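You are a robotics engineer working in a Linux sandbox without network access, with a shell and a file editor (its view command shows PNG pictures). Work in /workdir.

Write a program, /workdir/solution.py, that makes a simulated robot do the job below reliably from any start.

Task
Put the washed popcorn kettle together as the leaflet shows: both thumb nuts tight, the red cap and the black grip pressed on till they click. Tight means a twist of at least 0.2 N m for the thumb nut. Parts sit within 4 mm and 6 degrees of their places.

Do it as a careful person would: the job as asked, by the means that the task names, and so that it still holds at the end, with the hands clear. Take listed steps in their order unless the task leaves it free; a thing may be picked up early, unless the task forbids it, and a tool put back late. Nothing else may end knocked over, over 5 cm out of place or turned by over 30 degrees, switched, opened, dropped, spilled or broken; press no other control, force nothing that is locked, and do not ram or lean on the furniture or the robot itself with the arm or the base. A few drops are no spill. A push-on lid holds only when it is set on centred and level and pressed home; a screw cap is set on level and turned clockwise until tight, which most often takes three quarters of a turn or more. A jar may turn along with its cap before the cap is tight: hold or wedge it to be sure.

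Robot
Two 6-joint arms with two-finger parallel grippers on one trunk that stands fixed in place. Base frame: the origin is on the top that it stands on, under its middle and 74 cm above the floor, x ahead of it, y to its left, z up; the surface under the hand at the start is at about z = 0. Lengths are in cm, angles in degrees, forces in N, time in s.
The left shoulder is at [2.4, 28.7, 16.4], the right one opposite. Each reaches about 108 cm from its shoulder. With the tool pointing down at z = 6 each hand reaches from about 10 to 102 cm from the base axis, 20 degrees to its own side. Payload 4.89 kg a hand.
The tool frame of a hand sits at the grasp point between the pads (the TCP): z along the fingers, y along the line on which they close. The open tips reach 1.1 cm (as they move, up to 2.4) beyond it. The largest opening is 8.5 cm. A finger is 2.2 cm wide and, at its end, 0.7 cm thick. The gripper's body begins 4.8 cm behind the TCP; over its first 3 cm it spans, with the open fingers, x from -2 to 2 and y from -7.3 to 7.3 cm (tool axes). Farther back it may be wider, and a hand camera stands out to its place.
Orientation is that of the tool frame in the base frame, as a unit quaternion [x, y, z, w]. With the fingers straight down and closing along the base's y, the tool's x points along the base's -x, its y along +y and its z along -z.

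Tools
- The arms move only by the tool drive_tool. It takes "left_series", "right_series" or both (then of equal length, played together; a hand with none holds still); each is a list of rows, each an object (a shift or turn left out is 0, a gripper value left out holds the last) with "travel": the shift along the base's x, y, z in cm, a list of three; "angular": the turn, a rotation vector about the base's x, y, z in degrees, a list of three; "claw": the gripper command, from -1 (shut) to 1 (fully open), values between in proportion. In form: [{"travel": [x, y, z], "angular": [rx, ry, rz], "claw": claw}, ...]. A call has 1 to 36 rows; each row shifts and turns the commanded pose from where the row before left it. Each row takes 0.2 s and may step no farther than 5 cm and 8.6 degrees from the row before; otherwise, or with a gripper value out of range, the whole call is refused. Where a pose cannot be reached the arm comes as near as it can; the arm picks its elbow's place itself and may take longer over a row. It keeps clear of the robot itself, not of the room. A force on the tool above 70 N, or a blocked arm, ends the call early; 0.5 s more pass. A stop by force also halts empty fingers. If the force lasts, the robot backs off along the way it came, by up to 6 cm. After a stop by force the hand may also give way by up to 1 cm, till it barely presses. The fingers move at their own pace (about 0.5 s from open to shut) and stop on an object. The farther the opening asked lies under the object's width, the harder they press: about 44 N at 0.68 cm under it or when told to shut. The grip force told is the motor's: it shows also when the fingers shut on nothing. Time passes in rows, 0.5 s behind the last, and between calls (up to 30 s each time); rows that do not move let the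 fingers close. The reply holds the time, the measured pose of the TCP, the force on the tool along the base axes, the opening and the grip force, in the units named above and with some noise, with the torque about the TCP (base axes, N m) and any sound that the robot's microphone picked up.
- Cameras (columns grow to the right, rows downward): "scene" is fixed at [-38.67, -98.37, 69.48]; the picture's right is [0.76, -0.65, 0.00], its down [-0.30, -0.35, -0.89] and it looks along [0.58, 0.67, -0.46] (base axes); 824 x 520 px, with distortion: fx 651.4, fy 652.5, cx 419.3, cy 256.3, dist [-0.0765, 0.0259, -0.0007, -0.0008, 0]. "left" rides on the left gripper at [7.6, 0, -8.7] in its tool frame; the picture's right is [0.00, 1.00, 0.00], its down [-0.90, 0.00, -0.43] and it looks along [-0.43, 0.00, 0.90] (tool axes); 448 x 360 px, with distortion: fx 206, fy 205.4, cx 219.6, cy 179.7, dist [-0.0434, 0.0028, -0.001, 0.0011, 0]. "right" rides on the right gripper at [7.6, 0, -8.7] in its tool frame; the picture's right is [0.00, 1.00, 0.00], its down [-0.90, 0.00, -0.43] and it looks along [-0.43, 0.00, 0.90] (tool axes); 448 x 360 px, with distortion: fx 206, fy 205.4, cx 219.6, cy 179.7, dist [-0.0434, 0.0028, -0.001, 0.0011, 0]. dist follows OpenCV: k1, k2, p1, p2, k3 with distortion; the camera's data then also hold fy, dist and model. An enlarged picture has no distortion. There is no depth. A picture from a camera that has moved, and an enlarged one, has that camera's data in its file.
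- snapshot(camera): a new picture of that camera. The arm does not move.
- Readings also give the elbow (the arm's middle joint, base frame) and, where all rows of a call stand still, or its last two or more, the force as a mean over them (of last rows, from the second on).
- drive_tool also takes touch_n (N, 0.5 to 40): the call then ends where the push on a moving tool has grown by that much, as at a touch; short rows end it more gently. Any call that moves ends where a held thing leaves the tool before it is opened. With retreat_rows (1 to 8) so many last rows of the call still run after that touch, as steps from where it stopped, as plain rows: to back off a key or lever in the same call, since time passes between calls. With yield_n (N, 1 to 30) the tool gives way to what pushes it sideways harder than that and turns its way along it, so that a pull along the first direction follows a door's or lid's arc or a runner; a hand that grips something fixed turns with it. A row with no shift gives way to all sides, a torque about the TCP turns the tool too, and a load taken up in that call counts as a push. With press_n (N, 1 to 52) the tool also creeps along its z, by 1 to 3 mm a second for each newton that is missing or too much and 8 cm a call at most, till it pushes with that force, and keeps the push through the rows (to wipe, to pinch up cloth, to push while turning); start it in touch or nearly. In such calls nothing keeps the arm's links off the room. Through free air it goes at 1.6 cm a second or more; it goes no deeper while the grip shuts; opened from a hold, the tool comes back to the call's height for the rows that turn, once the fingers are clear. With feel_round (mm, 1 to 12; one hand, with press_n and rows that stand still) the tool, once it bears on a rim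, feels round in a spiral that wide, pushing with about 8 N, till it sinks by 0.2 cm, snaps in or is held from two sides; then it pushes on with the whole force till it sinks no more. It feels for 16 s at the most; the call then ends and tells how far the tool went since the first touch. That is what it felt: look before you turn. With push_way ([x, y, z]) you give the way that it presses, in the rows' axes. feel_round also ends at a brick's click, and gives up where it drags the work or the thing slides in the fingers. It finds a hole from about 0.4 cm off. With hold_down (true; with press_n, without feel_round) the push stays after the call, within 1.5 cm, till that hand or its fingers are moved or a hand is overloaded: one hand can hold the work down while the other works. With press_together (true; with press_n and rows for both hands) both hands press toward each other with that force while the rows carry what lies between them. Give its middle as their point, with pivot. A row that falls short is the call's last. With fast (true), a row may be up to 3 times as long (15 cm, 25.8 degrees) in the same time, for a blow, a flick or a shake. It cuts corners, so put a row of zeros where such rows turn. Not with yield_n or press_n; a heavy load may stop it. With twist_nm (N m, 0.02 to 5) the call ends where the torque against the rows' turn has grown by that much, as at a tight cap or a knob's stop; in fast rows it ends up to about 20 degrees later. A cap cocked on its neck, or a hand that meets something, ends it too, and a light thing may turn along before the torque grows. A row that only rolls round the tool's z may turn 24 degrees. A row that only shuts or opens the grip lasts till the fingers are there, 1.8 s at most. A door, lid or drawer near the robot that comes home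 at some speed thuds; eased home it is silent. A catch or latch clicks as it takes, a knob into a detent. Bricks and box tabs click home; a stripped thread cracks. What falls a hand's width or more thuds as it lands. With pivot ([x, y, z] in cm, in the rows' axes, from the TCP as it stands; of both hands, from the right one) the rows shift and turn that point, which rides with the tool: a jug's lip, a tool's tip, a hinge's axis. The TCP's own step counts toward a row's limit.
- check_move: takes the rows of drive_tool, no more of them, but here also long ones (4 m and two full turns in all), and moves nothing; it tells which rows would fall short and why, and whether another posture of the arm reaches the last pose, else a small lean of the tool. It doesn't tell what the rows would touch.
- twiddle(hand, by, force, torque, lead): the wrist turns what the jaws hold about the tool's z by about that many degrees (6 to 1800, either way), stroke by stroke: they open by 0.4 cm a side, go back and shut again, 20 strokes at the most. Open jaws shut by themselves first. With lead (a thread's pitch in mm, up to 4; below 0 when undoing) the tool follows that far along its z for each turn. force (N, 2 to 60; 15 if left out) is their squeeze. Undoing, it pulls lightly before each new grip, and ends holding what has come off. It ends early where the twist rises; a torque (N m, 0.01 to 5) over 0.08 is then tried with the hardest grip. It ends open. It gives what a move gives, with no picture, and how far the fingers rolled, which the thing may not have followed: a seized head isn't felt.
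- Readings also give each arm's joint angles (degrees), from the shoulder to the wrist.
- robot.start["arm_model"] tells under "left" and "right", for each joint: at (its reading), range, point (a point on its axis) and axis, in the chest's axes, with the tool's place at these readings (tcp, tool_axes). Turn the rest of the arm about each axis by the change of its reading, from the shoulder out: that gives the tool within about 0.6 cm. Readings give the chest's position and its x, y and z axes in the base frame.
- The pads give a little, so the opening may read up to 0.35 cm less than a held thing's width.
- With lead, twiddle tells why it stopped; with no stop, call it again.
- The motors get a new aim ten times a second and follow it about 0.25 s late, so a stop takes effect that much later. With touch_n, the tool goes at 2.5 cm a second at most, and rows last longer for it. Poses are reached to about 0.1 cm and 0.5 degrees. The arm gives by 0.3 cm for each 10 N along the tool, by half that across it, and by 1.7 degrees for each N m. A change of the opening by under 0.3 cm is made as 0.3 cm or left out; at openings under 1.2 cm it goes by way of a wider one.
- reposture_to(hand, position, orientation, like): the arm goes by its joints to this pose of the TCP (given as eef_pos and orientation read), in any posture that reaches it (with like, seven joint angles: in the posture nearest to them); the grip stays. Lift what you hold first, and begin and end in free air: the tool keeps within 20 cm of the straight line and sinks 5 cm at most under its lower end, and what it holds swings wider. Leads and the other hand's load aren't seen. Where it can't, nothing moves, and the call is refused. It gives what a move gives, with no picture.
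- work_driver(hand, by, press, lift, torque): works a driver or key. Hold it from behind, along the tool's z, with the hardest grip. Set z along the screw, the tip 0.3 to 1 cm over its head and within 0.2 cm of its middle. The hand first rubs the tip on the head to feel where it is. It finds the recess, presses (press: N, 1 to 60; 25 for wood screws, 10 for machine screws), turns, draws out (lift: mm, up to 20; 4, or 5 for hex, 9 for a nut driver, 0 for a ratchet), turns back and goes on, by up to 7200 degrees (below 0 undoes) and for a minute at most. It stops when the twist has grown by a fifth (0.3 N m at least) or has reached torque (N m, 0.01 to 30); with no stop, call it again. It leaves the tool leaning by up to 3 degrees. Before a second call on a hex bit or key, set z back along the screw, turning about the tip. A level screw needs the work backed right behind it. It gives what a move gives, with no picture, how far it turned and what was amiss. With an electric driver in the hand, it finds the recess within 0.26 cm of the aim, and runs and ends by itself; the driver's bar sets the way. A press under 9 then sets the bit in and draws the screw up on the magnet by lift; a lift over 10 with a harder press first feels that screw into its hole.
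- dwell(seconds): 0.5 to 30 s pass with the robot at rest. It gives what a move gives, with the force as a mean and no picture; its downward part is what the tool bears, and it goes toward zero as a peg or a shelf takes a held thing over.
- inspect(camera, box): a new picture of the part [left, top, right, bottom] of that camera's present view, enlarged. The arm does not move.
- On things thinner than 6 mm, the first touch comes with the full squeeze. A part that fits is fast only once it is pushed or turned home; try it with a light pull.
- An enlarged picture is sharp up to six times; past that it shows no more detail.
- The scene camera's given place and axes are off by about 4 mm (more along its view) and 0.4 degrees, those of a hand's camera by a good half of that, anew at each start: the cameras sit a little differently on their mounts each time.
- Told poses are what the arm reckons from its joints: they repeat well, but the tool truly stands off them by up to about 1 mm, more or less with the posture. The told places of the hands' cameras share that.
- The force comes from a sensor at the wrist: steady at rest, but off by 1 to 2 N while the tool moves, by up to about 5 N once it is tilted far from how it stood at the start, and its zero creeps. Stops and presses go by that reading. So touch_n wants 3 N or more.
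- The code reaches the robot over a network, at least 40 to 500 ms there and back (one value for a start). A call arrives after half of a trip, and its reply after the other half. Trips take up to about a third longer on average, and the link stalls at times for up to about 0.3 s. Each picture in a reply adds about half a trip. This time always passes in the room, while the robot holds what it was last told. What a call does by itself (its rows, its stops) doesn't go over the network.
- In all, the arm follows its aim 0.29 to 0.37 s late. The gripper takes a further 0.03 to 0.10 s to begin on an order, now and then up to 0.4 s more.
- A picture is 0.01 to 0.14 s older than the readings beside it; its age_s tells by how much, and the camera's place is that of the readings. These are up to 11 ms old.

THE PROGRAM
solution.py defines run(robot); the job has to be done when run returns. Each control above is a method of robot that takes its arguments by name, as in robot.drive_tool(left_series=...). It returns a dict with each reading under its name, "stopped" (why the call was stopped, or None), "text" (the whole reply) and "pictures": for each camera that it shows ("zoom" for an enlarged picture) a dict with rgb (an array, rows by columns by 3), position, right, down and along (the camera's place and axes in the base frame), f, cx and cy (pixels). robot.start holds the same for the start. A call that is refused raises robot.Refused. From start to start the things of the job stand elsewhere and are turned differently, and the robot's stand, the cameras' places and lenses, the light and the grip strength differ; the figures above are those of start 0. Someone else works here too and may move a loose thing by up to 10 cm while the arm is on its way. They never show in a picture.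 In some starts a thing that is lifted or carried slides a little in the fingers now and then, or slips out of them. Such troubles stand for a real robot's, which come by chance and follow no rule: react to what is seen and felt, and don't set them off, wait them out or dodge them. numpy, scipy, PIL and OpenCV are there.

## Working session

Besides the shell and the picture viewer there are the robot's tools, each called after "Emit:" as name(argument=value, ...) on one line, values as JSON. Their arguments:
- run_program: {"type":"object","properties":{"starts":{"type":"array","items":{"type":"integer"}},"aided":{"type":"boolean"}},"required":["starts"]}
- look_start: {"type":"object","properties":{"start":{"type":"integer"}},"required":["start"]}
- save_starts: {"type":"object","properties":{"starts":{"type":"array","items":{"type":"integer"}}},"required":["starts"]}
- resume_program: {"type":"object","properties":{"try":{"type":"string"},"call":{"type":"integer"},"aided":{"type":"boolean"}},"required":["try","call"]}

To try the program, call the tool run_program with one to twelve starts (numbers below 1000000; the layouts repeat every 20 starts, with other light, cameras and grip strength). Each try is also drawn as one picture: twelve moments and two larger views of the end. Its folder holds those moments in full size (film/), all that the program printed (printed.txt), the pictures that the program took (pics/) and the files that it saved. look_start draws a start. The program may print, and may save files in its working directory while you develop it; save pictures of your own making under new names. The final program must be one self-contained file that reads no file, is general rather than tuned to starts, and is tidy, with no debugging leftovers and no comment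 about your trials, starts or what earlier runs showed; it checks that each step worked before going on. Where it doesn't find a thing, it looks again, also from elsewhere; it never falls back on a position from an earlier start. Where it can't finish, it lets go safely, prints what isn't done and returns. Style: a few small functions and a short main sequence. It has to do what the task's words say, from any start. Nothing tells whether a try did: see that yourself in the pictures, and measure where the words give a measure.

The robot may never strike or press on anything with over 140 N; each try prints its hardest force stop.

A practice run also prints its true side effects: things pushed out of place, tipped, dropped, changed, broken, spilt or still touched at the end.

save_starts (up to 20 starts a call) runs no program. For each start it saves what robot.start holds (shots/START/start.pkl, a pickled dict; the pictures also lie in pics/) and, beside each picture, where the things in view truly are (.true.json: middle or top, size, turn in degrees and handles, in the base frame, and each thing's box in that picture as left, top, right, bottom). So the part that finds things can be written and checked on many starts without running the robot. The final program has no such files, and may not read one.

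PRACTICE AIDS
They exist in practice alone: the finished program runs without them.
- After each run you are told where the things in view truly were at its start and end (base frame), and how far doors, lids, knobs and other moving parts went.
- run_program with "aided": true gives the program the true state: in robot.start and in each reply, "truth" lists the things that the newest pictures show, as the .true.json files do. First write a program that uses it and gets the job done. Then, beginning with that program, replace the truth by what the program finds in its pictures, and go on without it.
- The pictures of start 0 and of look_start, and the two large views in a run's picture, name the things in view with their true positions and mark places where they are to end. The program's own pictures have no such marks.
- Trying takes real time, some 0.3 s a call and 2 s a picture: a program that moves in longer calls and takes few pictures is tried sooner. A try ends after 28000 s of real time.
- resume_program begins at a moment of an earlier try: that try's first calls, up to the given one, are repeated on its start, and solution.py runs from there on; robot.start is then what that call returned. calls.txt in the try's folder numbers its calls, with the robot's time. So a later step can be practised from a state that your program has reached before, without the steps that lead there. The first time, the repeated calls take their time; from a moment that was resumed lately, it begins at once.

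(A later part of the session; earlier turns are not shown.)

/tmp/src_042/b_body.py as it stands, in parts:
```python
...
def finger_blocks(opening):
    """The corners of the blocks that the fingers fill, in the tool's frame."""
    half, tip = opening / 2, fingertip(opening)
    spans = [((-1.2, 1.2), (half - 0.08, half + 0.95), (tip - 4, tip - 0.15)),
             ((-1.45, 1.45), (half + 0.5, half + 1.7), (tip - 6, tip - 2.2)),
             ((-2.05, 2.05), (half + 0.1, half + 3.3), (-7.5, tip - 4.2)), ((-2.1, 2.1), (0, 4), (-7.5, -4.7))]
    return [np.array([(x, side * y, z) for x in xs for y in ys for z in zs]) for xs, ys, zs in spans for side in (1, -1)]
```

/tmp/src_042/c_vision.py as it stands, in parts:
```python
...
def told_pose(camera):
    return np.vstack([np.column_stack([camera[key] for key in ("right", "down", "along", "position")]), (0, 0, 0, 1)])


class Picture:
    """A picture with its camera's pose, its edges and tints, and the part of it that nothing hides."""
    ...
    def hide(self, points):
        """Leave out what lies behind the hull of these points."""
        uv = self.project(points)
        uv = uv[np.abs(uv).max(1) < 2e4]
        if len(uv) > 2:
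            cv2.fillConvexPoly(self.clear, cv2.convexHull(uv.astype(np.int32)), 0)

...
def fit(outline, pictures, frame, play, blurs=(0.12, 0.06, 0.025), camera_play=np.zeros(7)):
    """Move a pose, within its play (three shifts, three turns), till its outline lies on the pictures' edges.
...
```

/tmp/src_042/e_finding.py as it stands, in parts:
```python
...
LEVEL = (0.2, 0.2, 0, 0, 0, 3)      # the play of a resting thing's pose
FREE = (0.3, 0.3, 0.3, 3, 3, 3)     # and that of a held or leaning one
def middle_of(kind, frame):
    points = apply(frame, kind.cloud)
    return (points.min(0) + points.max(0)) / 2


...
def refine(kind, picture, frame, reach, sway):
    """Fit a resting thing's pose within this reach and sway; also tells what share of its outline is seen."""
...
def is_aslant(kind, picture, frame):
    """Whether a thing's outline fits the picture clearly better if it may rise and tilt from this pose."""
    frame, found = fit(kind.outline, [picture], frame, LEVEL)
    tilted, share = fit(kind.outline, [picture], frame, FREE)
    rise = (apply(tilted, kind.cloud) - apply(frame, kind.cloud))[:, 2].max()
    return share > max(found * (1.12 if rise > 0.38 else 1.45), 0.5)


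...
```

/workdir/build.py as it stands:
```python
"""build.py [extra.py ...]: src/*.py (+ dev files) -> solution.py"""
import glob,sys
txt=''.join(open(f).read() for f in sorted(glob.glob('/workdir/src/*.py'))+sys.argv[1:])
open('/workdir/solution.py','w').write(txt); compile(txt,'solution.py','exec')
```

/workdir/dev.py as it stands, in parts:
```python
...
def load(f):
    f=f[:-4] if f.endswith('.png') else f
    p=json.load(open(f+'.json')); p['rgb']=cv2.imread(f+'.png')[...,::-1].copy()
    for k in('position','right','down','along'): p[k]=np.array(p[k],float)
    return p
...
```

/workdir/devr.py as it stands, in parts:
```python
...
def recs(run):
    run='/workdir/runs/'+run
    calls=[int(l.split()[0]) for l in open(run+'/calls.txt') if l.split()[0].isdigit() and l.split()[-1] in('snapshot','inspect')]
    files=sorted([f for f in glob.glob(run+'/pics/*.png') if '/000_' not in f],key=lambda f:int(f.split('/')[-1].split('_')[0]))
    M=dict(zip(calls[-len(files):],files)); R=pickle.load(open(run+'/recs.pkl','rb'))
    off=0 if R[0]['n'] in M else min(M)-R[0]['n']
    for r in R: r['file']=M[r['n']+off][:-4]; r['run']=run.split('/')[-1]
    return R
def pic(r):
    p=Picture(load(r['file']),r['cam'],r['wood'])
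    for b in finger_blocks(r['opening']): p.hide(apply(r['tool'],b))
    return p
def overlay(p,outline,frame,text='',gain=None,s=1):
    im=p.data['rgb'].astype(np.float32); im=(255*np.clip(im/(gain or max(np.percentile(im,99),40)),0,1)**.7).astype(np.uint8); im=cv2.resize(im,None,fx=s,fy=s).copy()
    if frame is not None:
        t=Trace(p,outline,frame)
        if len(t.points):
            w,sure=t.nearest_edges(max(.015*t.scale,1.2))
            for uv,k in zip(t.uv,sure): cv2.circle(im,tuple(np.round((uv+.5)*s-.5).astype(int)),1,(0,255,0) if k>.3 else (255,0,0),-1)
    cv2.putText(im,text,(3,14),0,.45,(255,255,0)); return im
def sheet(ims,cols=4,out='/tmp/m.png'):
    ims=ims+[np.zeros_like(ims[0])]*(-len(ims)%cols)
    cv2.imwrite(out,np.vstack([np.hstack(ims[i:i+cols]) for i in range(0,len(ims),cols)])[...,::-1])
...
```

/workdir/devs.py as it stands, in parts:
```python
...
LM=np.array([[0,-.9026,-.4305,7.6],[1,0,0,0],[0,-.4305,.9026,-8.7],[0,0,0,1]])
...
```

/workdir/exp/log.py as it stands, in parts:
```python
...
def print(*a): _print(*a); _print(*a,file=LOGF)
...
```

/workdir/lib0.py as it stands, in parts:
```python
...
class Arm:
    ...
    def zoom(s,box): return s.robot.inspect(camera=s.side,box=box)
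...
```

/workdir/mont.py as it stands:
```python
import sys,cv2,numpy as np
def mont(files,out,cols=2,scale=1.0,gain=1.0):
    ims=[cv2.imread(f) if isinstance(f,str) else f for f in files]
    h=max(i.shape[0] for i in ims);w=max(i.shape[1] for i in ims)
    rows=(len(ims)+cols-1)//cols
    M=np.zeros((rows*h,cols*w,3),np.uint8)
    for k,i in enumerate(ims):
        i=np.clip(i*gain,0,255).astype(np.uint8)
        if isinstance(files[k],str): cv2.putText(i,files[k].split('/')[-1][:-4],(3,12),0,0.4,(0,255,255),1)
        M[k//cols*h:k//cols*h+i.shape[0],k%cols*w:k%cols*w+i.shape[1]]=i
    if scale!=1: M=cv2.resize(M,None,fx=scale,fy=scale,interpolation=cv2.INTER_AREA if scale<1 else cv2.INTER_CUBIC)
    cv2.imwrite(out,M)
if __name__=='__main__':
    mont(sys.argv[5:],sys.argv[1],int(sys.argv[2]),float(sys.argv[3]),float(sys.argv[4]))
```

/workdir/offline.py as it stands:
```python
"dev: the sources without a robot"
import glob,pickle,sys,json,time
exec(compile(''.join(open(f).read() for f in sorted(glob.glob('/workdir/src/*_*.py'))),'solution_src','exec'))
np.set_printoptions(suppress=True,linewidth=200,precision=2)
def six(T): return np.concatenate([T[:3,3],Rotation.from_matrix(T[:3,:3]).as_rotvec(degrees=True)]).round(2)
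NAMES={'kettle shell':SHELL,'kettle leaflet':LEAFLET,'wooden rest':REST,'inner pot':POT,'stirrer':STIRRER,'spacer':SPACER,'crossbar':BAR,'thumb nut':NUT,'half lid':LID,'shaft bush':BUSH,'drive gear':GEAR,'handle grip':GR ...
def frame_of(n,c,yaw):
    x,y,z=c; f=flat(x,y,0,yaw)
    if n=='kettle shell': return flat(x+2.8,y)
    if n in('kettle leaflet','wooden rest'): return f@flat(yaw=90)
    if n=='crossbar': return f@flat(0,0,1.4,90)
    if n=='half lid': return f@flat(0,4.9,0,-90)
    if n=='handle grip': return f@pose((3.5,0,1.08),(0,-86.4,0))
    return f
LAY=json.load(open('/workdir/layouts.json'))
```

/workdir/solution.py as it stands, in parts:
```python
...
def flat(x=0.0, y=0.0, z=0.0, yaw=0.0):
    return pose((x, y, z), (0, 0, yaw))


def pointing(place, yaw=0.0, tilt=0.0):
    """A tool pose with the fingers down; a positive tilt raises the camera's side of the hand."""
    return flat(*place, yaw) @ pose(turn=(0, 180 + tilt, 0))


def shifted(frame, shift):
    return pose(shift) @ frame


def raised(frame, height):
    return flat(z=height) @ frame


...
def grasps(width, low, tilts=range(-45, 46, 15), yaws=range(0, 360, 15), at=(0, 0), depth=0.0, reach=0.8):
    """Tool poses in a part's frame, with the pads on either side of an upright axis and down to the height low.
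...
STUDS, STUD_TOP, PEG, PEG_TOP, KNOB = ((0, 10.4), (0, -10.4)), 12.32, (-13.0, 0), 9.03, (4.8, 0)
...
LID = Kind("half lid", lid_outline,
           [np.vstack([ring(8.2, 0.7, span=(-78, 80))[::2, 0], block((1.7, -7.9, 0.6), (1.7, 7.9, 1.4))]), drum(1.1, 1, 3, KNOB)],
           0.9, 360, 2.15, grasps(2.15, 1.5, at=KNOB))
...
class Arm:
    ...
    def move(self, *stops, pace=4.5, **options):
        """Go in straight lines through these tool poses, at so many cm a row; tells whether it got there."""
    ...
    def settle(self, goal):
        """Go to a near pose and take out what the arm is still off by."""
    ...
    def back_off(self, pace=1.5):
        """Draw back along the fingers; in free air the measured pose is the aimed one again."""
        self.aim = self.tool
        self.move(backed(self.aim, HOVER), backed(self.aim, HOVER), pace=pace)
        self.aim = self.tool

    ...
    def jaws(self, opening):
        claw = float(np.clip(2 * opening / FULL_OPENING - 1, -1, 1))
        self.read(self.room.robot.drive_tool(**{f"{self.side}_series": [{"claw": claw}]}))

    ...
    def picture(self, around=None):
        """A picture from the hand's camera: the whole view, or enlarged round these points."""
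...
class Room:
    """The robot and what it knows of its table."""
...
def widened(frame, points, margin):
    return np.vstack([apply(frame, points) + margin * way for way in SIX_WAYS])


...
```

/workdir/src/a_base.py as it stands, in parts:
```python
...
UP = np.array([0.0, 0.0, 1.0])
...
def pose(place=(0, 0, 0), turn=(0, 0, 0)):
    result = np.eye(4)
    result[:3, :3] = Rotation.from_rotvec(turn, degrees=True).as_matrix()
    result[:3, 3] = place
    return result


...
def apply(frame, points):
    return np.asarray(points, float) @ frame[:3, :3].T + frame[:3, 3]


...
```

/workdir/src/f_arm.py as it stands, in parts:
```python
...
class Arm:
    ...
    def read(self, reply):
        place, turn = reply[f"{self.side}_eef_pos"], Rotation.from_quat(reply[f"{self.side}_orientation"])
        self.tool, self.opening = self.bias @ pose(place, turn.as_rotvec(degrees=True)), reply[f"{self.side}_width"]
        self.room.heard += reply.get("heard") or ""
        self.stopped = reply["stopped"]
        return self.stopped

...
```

View /tmp/m169b.png

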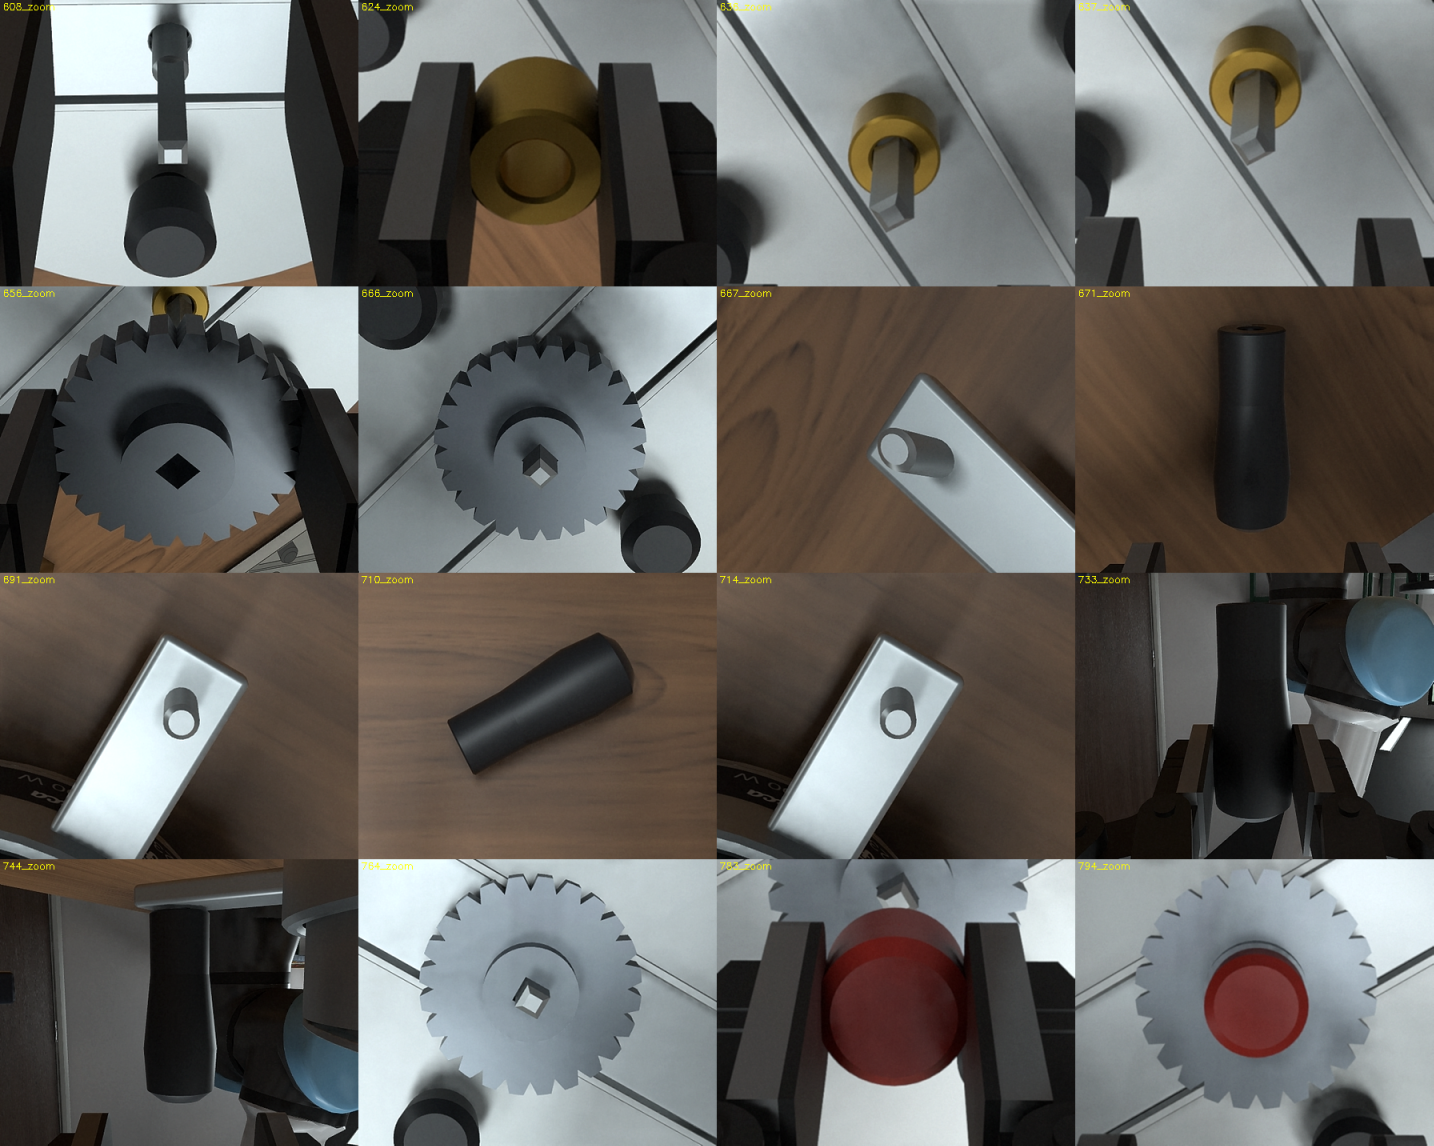

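View /tmp/m169c.png

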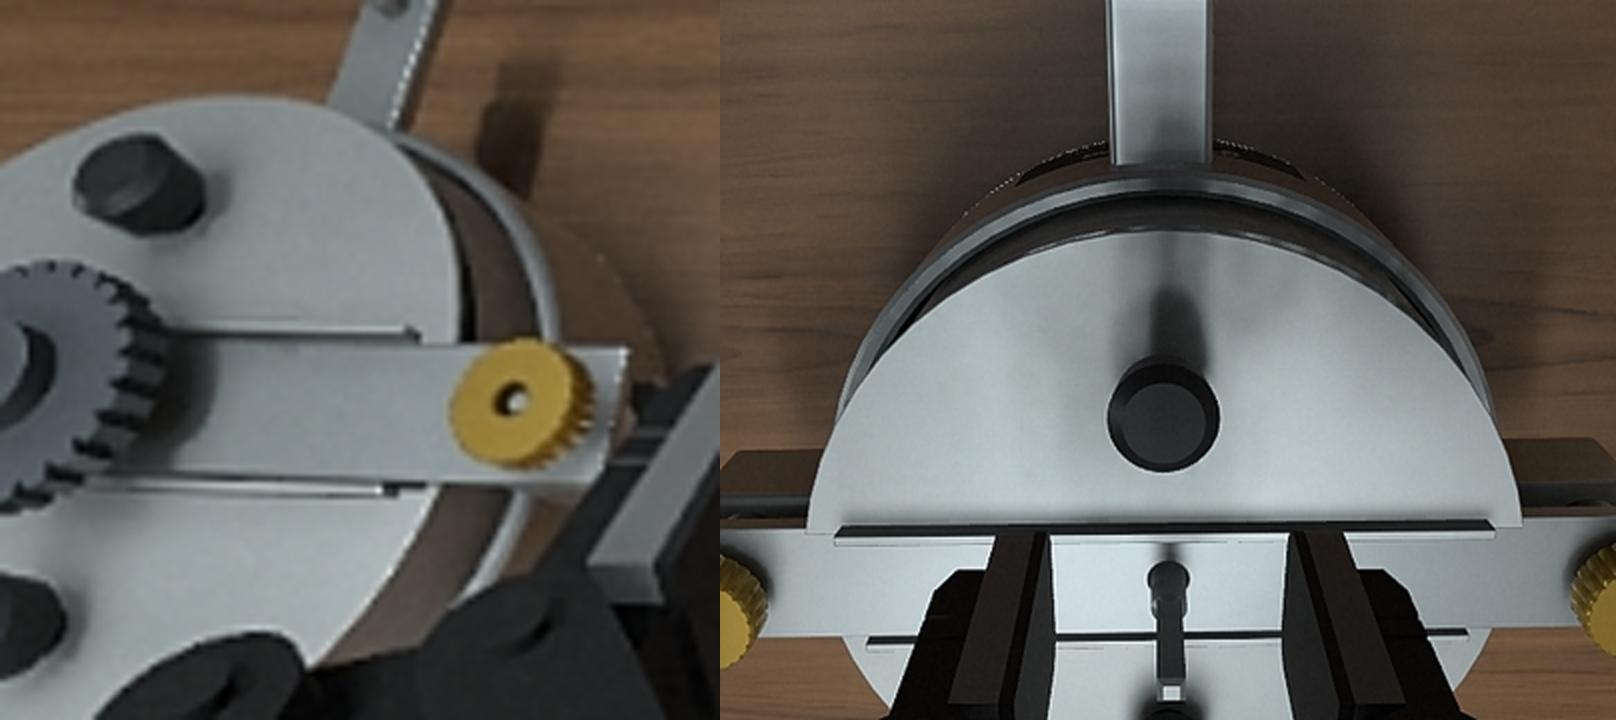

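```bash
cd /workdir && cp solution.py /tmp/solution_042.py && cat > exp/tilt.py <<'E'
def tilt_of(frame): return np.degrees(np.arccos(np.clip(frame[2, 2], -1, 1)))
E
cat > exp/r169.py <<'E'
np.set_printoptions(suppress=True,linewidth=200,precision=2)
def run(robot):
    robot.start=dict(robot.start,pictures={a:robot.snapshot(camera=a)['pictures'][a] for a in ('left','right')})
    robot.start.update({k:v for k,v in robot.dwell(seconds=0.5).items() if k!='pictures'})
    room=Room(robot); r,l=room.arms; room.wall=66
    def truth(tag):
        for u in robot.snapshot(camera='left')['truth']:
            if u['name'] in('half lid','crossbar','inner pot'): print(tag,u['name'],u['centre'],'yaw',u['yaw'],'tilt',u['tilt'],u.get('foot_top_z'))
    truth('at 554')
    l.jaws(6)
    for yaw in (30,90,150,90,0,-60,-120,-60,0):
        l.move(pointing((30,3,23),yaw,10)); l.move(l.aim,l.aim)
        l.picture(widened(flat(35,3,9.7,180),LID.cloud,1))
    l.jaws(3.7)
    T=flat(34.92,2.93,9.7)@grasps(2.15,1.5,(0,),(90,),at=KNOB)[0]
    l.move(raised(T,10)); l.move(T,touch_n=8); l.settle(T); l.jaws(0)
    for dx in (0,.08,.16,.24,.32,.4,.48,.24,0,-.08,-.16,-.24,-.32,0):
        l.move(shifted(T,(dx,0,0)),pace=.1); d=robot.dwell(seconds=0.5); print(dx,d['left_eef_pos'],d['left_force'])
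        if dx in(.48,-.32): truth('  ')
    l.jaws(3.5); l.back_off(); truth('end')
E
python3 build.py exp/tilt.py exp/r169.py; cat devs.py | cut -c1-200 | head -20; grep -h -A40 "===== half lid" runs/0[34]*/log.txt | grep -B1 "lower True" | grep sink | awk '{print $4}' | sort -n | tr '\n' ' '
```

```text
"dev: survey data"
exec(open('/workdir/offline.py').read())
from mont import mont
LM=np.array([[0,-.9026,-.4305,7.6],[1,0,0,0],[0,-.4305,.9026,-8.7],[0,0,0,1]])
def surveys(sel=None):
    for f in sorted(glob.glob('/workdir/runs/00[78]_start*/survey.pkl'),key=lambda f:f.split('start')[1]):
        n=int(f.split('start')[1].split('/')[0])
        if sel and n not in sel: continue
        D=pickle.load(open(f,'rb')); pics=[]; wood={}
        for d in D[1:]:
            side,p=list(d['pictures'].items())[0]; T=told_pose(p)
            wood[side]=wood_in(p['rgb'])
            tool=T@inv(LM); pic=Picture(p,T,wood[side])
            for b in finger_blocks(8.52): pic.hide(apply(tool,b))
            pic.truth=d['truth']; pic.tool=tool; pic.side=side; pics.append(pic)
        yield n,pics,D[0]
def load(path):
    d=json.load(open(path+'.json')); d['rgb']=cv2.imread(path+'.png')[...,::-1].copy(); return d
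def wide(run):
    wood={}
0.22 0.29 0.34 0.36 0.36 0.40 0.42 0.49 0.50 0.50 0.52 0.53 0.53 0.54 0.55 0.55 0.55 0.56 0.56 0.56 0.56 0.57 0.57 0.57 0.57 0.57 0.57 0.58 0.58 0.58 0.58 0.58 0.58 0.58 0.58 0.58 0.58 0.58 0.59 0.59 0.59 0.59 0.59 0.59 0.59 0.59 0.59 0.60 0.60 0.60 0.60 0.60 0.60 0.60 0.61 0.61 0.61 0.61 0.61 0.61 0.61 0.61 0.62 0.62 0.62 0.62 0.62 0.62 0.62 0.63 0.63 0.64 0.64 0.64 0.64 0.64 0.66 0.67 0.74 0.75 0.80 0.94 
```

Emit:
resume_program(try="042_start169", call=554, aided=true)

```text
start 169: the program ran to its end; ended at 1219 s after 73 calls; force stops 0; side effects: none; picture: runs/043_start169/film.png
truly, at the start (base frame, cm): inner pot middle [57.2, 29.1, 4.1], turned 157.0 degrees; stirrer middle [26.1, -21.1, 6.3], turned -111.0 degrees; crossbar middle [42.7, -27.2, 1.7], turned -89.0 degrees; spacer middle [40.4, -47.4, 0.8], turned -99.0 degrees; half lid middle [15.5, 22.9, 1.5], turned 156.0 degrees; spacer middle [36.4, -39.9, 0.8], turned -59.0 degrees; half lid middle [31.0, 25.8, 1.5], turned -89.0 degrees; shaft bush middle [47.3, -37.9, 0.7], turned -118.0 degrees; drive gear middle [39.9, 42.6, 0.8], turned -13.0 degrees; thumb nut middle [22.4, -38.8, 0.8], turned 158.0 degrees; shaft cap middle [29.9, -45.5, 0.9], turned -42.0 degrees; handle grip middle [41.2, 53.5, 1.3], turned -123.0 degrees; kettle leaflet middle [63.9, -24.0, 13.3], turned -90.0 degrees; wooden rest middle [42.7, -27.2, 0.7], turned -89.0 degrees; kettle shell middle [32.2, 3.0, 6.2], turned -90.0 degrees; pod stand leaflet middle [88.6, 32.0, 13.3], turned 90.0 degrees
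truly, at the end (base frame, cm): inner pot middle [35.0, 3.0, 6.3], turned 142.0 degrees; stirrer middle [35.0, 3.0, 8.8], turned -90.0 degrees; crossbar middle [34.9, 3.0, 10.8], turned -90.0 degrees; half lid middle [39.7, 2.9, 11.2], turned 90.0 degrees; half lid middle [30.2, 2.9, 11.5], turned -91.0 degrees; shaft bush middle [47.3, -37.9, 0.7], turned -118.0 degrees; drive gear middle [39.9, 42.6, 0.8], turned -13.0 degrees; thumb nut middle [35.0, 13.4, 11.8], turned 118.0 degrees; thumb nut middle [34.9, -7.4, 11.8], turned 77.0 degrees; shaft cap middle [29.9, -45.5, 0.9], turned -42.0 degrees; handle grip middle [41.2, 53.5, 1.3], turned -123.0 degrees; kettle shell middle [32.1, 3.0, 6.2], turned -90.0 degrees; wooden rest middle [42.7, -27.2, 0.7], turned -89.0 degrees; kettle leaflet middle [63.9, -24.0, 13.3], turned -90.0 degrees
at 554 inner pot [34.9, 3.0, 6.3] yaw 142.0 tilt 0 [2.2, 10.4]
at 554 crossbar [34.9, 3.0, 10.8] yaw -90.0 tilt 0 [10.6, 11.1]
at 554 half lid [39.8, 2.9, 11.2] yaw 90.0 tilt 0 [9.7, 12.7]
at 554 half lid [30.2, 2.9, 11.6] yaw -91.0 tilt 6 [9.7, 13.4]
0 [39.72, 2.94, 13.6] [-1.0, -0.2, 2.0]
0.08 [39.78, 2.89, 13.63] [-1.0, 1.3, 0.2]
0.16 [39.89, 2.89, 13.62] [-0.9, 0.3, 0.0]
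0.24 [39.89, 2.89, 13.62] [-0.7, 0.4, 0.2]
0.32 [39.96, 2.9, 13.61] [-3.2, 0.6, 0.6]
0.4 [40.01, 2.89, 13.63] [-4.0, 1.0, 0.4]
0.48 [40.03, 2.88, 13.63] [-5.3, 1.0, 0.7]
   inner pot [35.1, 3.0, 6.3] yaw 142.0 tilt 0 [2.2, 10.4]
   crossbar [34.9, 3.0, 10.8] yaw -90.0 tilt 0 [10.6, 11.1]
   half lid [40.1, 2.9, 11.2] yaw 90.0 tilt 0 [9.7, 12.8]
   half lid [30.2, 2.9, 11.5] yaw -91.0 tilt 6 [9.7, 13.4]
0.24 [40.01, 2.88, 13.62] [-1.8, 0.3, -0.2]
0 [39.76, 2.89, 13.62] [-0.8, -0.6, -0.1]
-0.08 [39.65, 2.89, 13.61] [1.2, -0.9, -0.4]
-0.16 [39.65, 2.89, 13.61] [1.4, -0.5, -0.4]
-0.24 [39.65, 2.89, 13.61] [4.2, -0.8, -0.2]
-0.32 [39.64, 2.89, 13.62] [6.3, 0.8, -0.5]
   inner pot [35.0, 3.0, 6.3] yaw 142.0 tilt 0 [2.2, 10.4]
   crossbar [34.9, 3.0, 10.8] yaw -90.0 tilt 0 [10.6, 11.1]
   half lid [39.7, 2.9, 11.2] yaw 90.0 tilt 0 [9.7, 12.7]
   half lid [30.2, 2.9, 11.5] yaw -91.0 tilt 6 [9.7, 13.4]
0 [39.66, 2.89, 13.61] [-0.3, -0.2, -0.4]
end inner pot [35.0, 3.0, 6.3] yaw 142.0 tilt 0 [2.2, 10.4]
end crossbar [34.9, 3.0, 10.8] yaw -90.0 tilt 0 [10.6, 11.1]
end half lid [39.7, 2.9, 11.2] yaw 90.0 tilt 0 [9.7, 12.7]
end half lid [30.2, 2.9, 11.5] yaw -91.0 tilt 6 [9.7, 13.4]
```

```bash
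cd /workdir && python3 build.py && grep -q tilt.py offline.py || sed -i 's#^np.set_printoptions#exec(open("/workdir/exp/tilt.py").read())\nnp.set_printoptions#' offline.py
cat > /tmp/lid1.py <<'E'
exec(open('/workdir/devr.py').read())
import os
def files(run): return sorted([f[:-4] for f in glob.glob('/workdir/runs/%s/pics/*zoom.png'%run)],key=lambda f:int(f.split('/')[-1].split('_')[0]))
def P(f,mount=np.eye(4),bias=np.eye(4),opening=8.52):
    d=load(f); T=told_pose(d); p=Picture(d,bias@T@mount,np.zeros(2))
    for b in finger_blocks(opening): p.hide(apply(bias@T@inv(LM),b))
    return p
F=files('042_start169'); 
cal=[f for f in F[:60] if abs(json.load(open(f+'.json'))['position'][2]-25.7)<.5]; print(len(cal))
res=[]
for fs in (cal[:16],cal[16:32]):
    ps=[P(f) for f in fs]; b=ps[0].pose
    fr,found=fit(shell_marks,ps,flat(35,3),(0.5,0.5,0.05,0,0,1),(0.25,0.12,0.06,0.03,0.015),camera_play=(0.3,0.3,0.3,0.4,0.4,0.4,0.5))
    res.append((fr,inv(b)@ps[0].pose)); print(found,six(fr))
bias=res[1][0]@inv(res[0][0]); mount=res[0][1]
pickle.dump((bias,mount),open('/tmp/cal169.pkl','wb'))
ims=[]
for f,o in [('/workdir/runs/042_start169/pics/607_zoom',3.15)]+[(f,6) for f in files('043_start169')[-9:]]:
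    p=P(f,mount,bias,o); place=flat(34.95,3,9.7,180)
    fr,f0=refine(LID,p,place,.8,45); fr,f1=fit(LID.outline,[p],fr,LEVEL); t,f2=fit(LID.outline,[p],fr,FREE)
    rise=(apply(t,LID.cloud)-apply(fr,LID.cloud))[:,2].max()
    t3,f3=fit(LID.outline,[p],fr,FREE,(0.3,0.12,0.06,0.025))
    print(f[-8:],'%.2f %.2f %.2f rise %.2f tilt %.1f'%(f0,f1,f2,rise,tilt_of(t)),six(inv(place)@fr),is_aslant(LID,p,fr),'wide %.2f tilt %.1f'%(f3,tilt_of(t3)))
    if len(ims)<6: ims+=[overlay(p,LID.outline,fr,'level %.2f'%f1),overlay(p,LID.outline,t,'free %.2f'%f2),overlay(p,LID.outline,t3,'wide %.2f'%f3)]
sheet(ims,3)
E
python3 /tmp/lid1.py; ls runs/*/recs.pkl | tr '\n' ' ' | sed 's#runs/##g; s#/recs.pkl##g'; echo; grep -h -A45 "===== half lid" runs/0[34]*/log.txt | grep "thread 0.9" | sed 's/.*hop//' | sort | uniq -c
```

```text
32
0.9758064516129032 [34.97  3.02  0.    0.    0.    0.01]
0.9660126138752628 [34.98  3.02 -0.    0.    0.   -0.12]
607_zoom 0.81 0.80 0.90 rise 0.09 tilt 2.7 [-0.24  0.09  0.    0.    0.   -0.72] False wide 0.89 tilt 2.8
616_zoom 0.75 0.77 0.87 rise 0.23 tilt 2.7 [-0.17 -0.02  0.    0.    0.   -0.47] False wide 0.86 tilt 2.7
619_zoom 0.76 0.78 0.82 rise 0.02 tilt 2.3 [-0.02 -0.01  0.    0.    0.   -0.73] False wide 0.80 tilt 2.4
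622_zoom 0.79 0.78 0.82 rise 0.43 tilt 3.8 [-0.12  0.1   0.    0.    0.   -0.3 ] False wide 0.83 tilt 4.5
625_zoom 0.71 0.72 0.81 rise 0.17 tilt 3.0 [-0.07 -0.01  0.    0.    0.   -0.02] False wide 0.81 tilt 3.1
628_zoom 0.78 0.79 0.92 rise 0.29 tilt 2.8 [-0.14  0.01  0.    0.    0.    0.28] False wide 0.92 tilt 2.8
631_zoom 0.74 0.74 0.83 rise 0.16 tilt 2.5 [-0.09  0.18  0.    0.    0.   -0.67] False wide 0.83 tilt 2.5
634_zoom 0.74 0.74 0.81 rise 0.41 tilt 2.7 [-0.14  0.06  0.    0.    0.   -1.07] False wide 0.81 tilt 2.9
637_zoom 0.76 0.75 0.82 rise 0.18 tilt 2.4 [-0.08  0.19  0.    0.    0.   -0.61] False wide 0.82 tilt 2.4
640_zoom 0.77 0.81 0.92 rise 0.29 tilt 2.9 [-0.18  0.1   0.    0.    0.   -0.69] False wide 0.90 tilt 2.9
023_start60 023_start61 023_start62 024_start63 024_start64 024_start65 024_start66 024_start67 024_start68 025_start69 025_start70 025_start71 025_start72 027_start73 027_start74 027_start75 027_start76 027_start77 027_start78 027_start79 027_start80 027_start86 027_start90 028_start100 028_start110 028_start93 028_start94 028_start95 028_start96 028_start97 028_start98 030_start100 030_start93 030_start96 030_start97 031_start113 031_start116 031_start117 031_start118 031_start121 031_start122 031_start123 031_start124 031_start125 031_start130 033_start126 033_start127 033_start128 033_start129 033_start131 033_start132 033_start134 033_start135 033_start139 033_start140 033_start141 033_start142 034_start143 034_start144 034_start145 034_start146 034_start147 034_start148 034_start149 034_start150 034_start151 034_start152 034_start153 034_start154 035_start144 036_start144 037_start144 038_start143 038_start149 038_start150 038_start152 038_start153 038_start154 039_start149 039_start150 039_start153 039_start154 040_start149 040_start150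 040_start153 040_start154 
      1  None
      1  [-0.12  0.    0.  ]
     62  [0. 0. 0.]
      1  [0.12 0.   0.  ]
```

View /tmp/m.png

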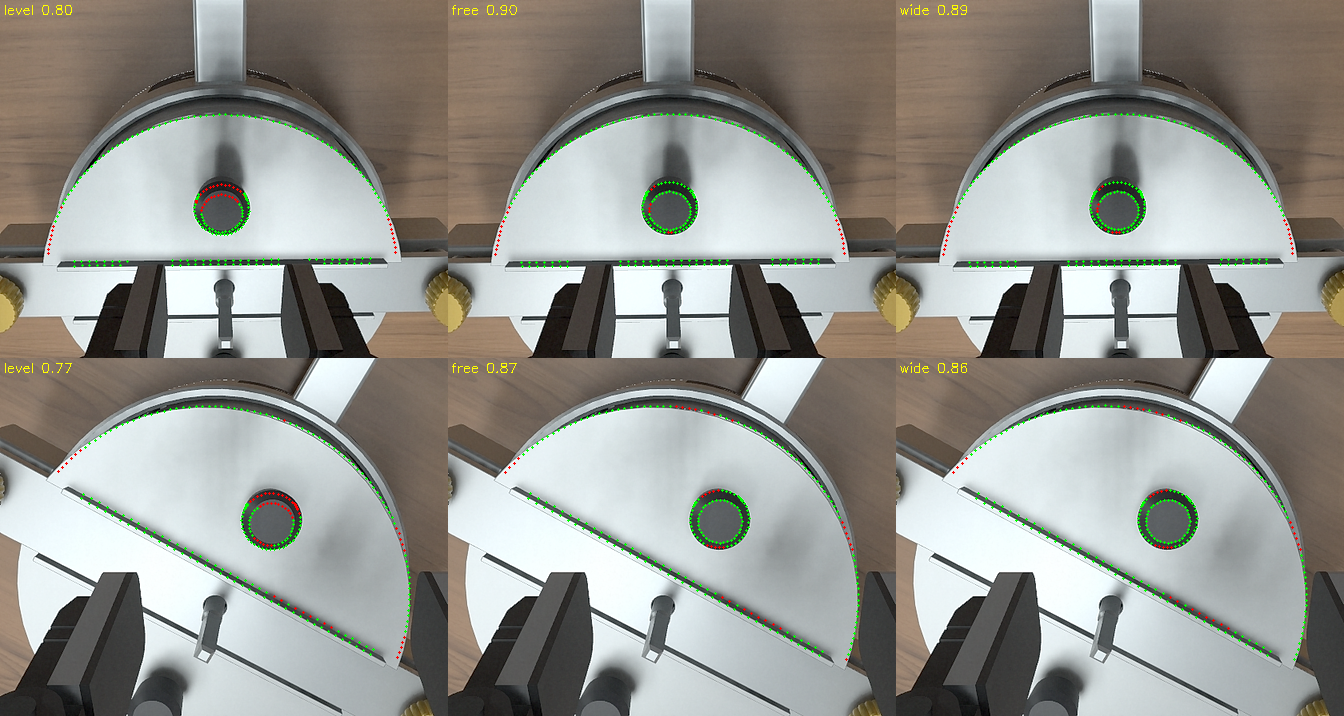

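```bash
cd /workdir && cat > /tmp/lid2.py <<'E'
exec(open('/workdir/devr.py').read())
from multiprocessing import Pool
cv2.setNumThreads(0)
def files(run): return sorted([f[:-4] for f in glob.glob('/workdir/runs/%s/pics/*zoom.png'%run)],key=lambda f:int(f.split('/')[-1].split('_')[0]))
def P(f,mount=np.eye(4),bias=np.eye(4),opening=8.52):
    d=load(f); T=told_pose(d); p=Picture(d,bias@T@mount,np.zeros(2))
    for b in finger_blocks(opening): p.hide(apply(bias@T@inv(LM),b))
    return p
def shares(kind,picture,frame):
    middle,(depth,width,_)=middle_of(kind,np.eye(4)),np.ptp(kind.cloud,axis=0)
    turns=np.degrees(0.7*np.array([(0,1/depth,0),(0,-1/depth,0),(1/width,0,0),(-1/width,0,0)]))
    starts=[frame@pose(middle+0.35*UP,t)@pose(-middle) for t in turns]
    return np.array([refine(kind,picture,s,0.5,3)[1] for s in (frame,*starts,raised(frame,.7))])
bias,mount=pickle.load(open('/tmp/cal169.pkl','rb'))
for f,o in [('/workdir/runs/042_start169/pics/607_zoom',3.15)]+[(f,6) for f in files('043_start169')[-9:]]:
    p=P(f,mount,bias,o); fr=refine(LID,p,flat(34.95,3,9.7,180),.8,45)[0]; t0=time.time(); print('BAD',f[-8:],shares(LID,p,fr),'%.1fs'%(time.time()-t0))
def one(run):
    try: R=recs(run)
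    except Exception as e: return []
    return [(run,r['n'],shares(LID,pic(r),r['frame'])) for r in R if r['tag']=='refine' and r['kind']=='half lid' and abs(r['frame'][2,3]-9.7)<.05 and r['found']>.35]
runs=[f.split('/')[-2] for f in sorted(glob.glob('/workdir/runs/*/recs.pkl'))]
with Pool(4) as pool: out=sum(pool.map(one,runs),[])
out.sort(key=lambda o:o[2][0]-o[2][1:].max()); print(len(out))
for o in out[:14]: print(*o)
S=np.array([o[2] for o in out]); print(np.percentile(S,[0,5,50,95,100],axis=0)); print(np.percentile(S[:,0]-S[:,1:].max(1),[0,5,50,100]))
E
OMP_NUM_THREADS=1 python3 /tmp/lid2.py
```

```text
BAD 607_zoom [0.8  0.97 0.65 0.75 0.73 0.71] 0.7s
BAD 616_zoom [0.79 0.98 0.61 0.69 0.73 0.81] 0.9s
BAD 619_zoom [0.78 0.86 0.57 0.71 0.64 0.67] 0.4s
BAD 622_zoom [0.79 0.95 0.56 0.63 0.59 0.61] 0.7s
BAD 625_zoom [0.77 0.85 0.67 0.75 0.77 0.69] 0.4s
BAD 628_zoom [0.79 0.99 0.55 0.84 0.78 0.81] 0.7s
BAD 631_zoom [0.73 0.84 0.68 0.67 0.73 0.75] 0.5s
BAD 634_zoom [0.74 0.93 0.55 0.64 0.59 0.61] 0.7s
BAD 637_zoom [0.76 0.85 0.63 0.67 0.74 0.75] 0.4s
BAD 640_zoom [0.78 0.98 0.55 0.83 0.76 0.8 ] 0.7s
69
038_start149 691 [0.62 0.67 0.72 0.82 0.73 0.98]
039_start150 665 [0.67 0.86 0.51 0.62 0.61 0.66]
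034_start152 456 [0.69 0.51 0.65 0.79 0.77 0.35]
033_start127 477 [0.82 0.71 0.66 0.7  0.84 0.65]
033_start134 419 [0.96 0.61 0.57 0.95 0.8  0.74]
034_start145 493 [0.78 0.5  0.65 0.77 0.76 0.41]
034_start150 380 [0.85 0.66 0.52 0.77 0.84 0.78]
038_start150 496 [0.86 0.74 0.65 0.85 0.75 0.77]
039_start149 1420 [0.84 0.69 0.66 0.83 0.8  0.79]
033_start142 425 [0.86 0.72 0.76 0.85 0.78 0.71]
033_start129 418 [0.9  0.67 0.75 0.88 0.85 0.83]
034_start147 699 [0.85 0.68 0.63 0.77 0.82 0.77]
040_start153 545 [0.99 0.78 0.81 0.96 0.94 0.79]
040_start153 674 [0.99 0.77 0.84 0.95 0.87 0.73]
[[0.62 0.5  0.45 0.59 0.61 0.35]
 [0.79 0.55 0.52 0.68 0.7  0.54]
 [0.93 0.7  0.69 0.81 0.81 0.75]
 [1.   0.81 0.84 0.93 0.93 0.83]
 [1.   0.86 0.87 0.96 0.94 0.98]]
[-0.36 -0.01  0.09  0.18]
```

```bash
cd /workdir && for x in "038_start149 691" "039_start150 665" "034_start152 456" "033_start127 477"; do set -- $x; echo "== $1"; awk -v n=$2 '($1+0>=n-9 && $1+0<=n+2){print; f=1; next} f&&!/^ *[0-9]/{print} /^ *[0-9]/{f=0}' runs/$1/log.txt | cut -c1-210; done
```

```text
== 038_start149
685  928     sink 0.06 [30.1   3.17 14.07] F [0.2, -0.6, -0.8] calls 1
685  928   thread 0.9 hop [0. 0. 0.]
688  932     sink 0.64 [30.16  3.24 13.8 ] F [0.5, -1.0, 1.0] calls 3
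688  932   lower True part-seat [-0.01  0.05  0.03]
691  935    see r half lid 0.62 at [34.95  3.03  9.7 ] yaw 177.6 tilt 0 n 248 d [-0.09  0.03] -2.4 
691  935 ##### OK half lid
691  935 ##### SABOTAGE shaft bush strip [ 42.  -24.7   0. ]
== 039_start150
661 1066     sink 0.06 [39.47 -7.07 13.93] F [1.3, 0.5, 0.1] calls 1
661 1066   thread 0.9 hop [0. 0. 0.]
662 1067     sink 0.88 [39.48 -7.09 13.9 ] F [1.5, -0.1, -0.1] calls 1
662 1067   lower True part-seat [-0.05  0.01  0.27]
665 1071    see r half lid 0.67 at [34.78 -6.93  9.7 ] yaw -1.4 tilt 0 n 245 d [-0.18  0.03] -1.5 
665 1071    shut 0.66 w 3.15 [-0.  0.  0.  0.  0.  0.]
665 1071    free 0.78 w 3.15 [-0.11 -0.07  0.31 -2.81  1.74 -0.86]
665 1071 ##### OK half lid
665 1071 ##### SABOTAGE half lid strip [ 44.7 -31.2   0. ]
== 034_start152
449 1062     sink 0.02 [38.89  3.07 14.17] F [0.5, -2.5, -0.5] calls 1
449 1062   thread 0.9 hop [0.12 0.   0.  ]
453 1068     sink 0.56 [38.84  3.03 13.86] F [0.2, -2.7, 0.9] calls 4
453 1068   lower True part-seat [ 0.08 -0.05 -0.06]
456 1072    see l half lid 0.78 at [34.96  3.08  9.7 ] yaw -0.3 tilt 0 n 254 d [0.12 0.02] -0.3 
456 1072 ===== half lid [41.5 28.2] real 1179
457 1072    see l thumb nut 0.85 at [34.86 13.48 11.1 ] yaw 0.0 tilt 0 n 121 d [-0.05  0.  ] -0.0 
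458 1072    see l thumb nut 0.87 at [34.75 -7.22 11.1 ] yaw 0.0 tilt 0 n 121 d [-0.22  0.08] -0.0 
== 033_start127
472  912     sink 0.02 [30.02  3.08 13.52] F [-1.8, 0.4, -0.6] calls 2
472  912   thread 0.9 hop [-0.12  0.    0.  ]
474  914     sink 0.80 [29.97  3.01 13.45] F [-0.8, -0.6, 0.0] calls 2
474  914   lower True part-seat [-0.14 -0.    0.21]
477  917    see l half lid 0.82 at [34.87  3.    9.7 ] yaw 180.0 tilt 0 n 234 d [-0.11  0.06] 0.6 
477  917 ===== shaft bush [49.8 -0.3] real 1137
478  917    see l shaft 1.00 at [34.97  2.97  2.5 ] yaw -1.2 tilt 0 n 109 d [-0.22  0.04] 0.4 
```

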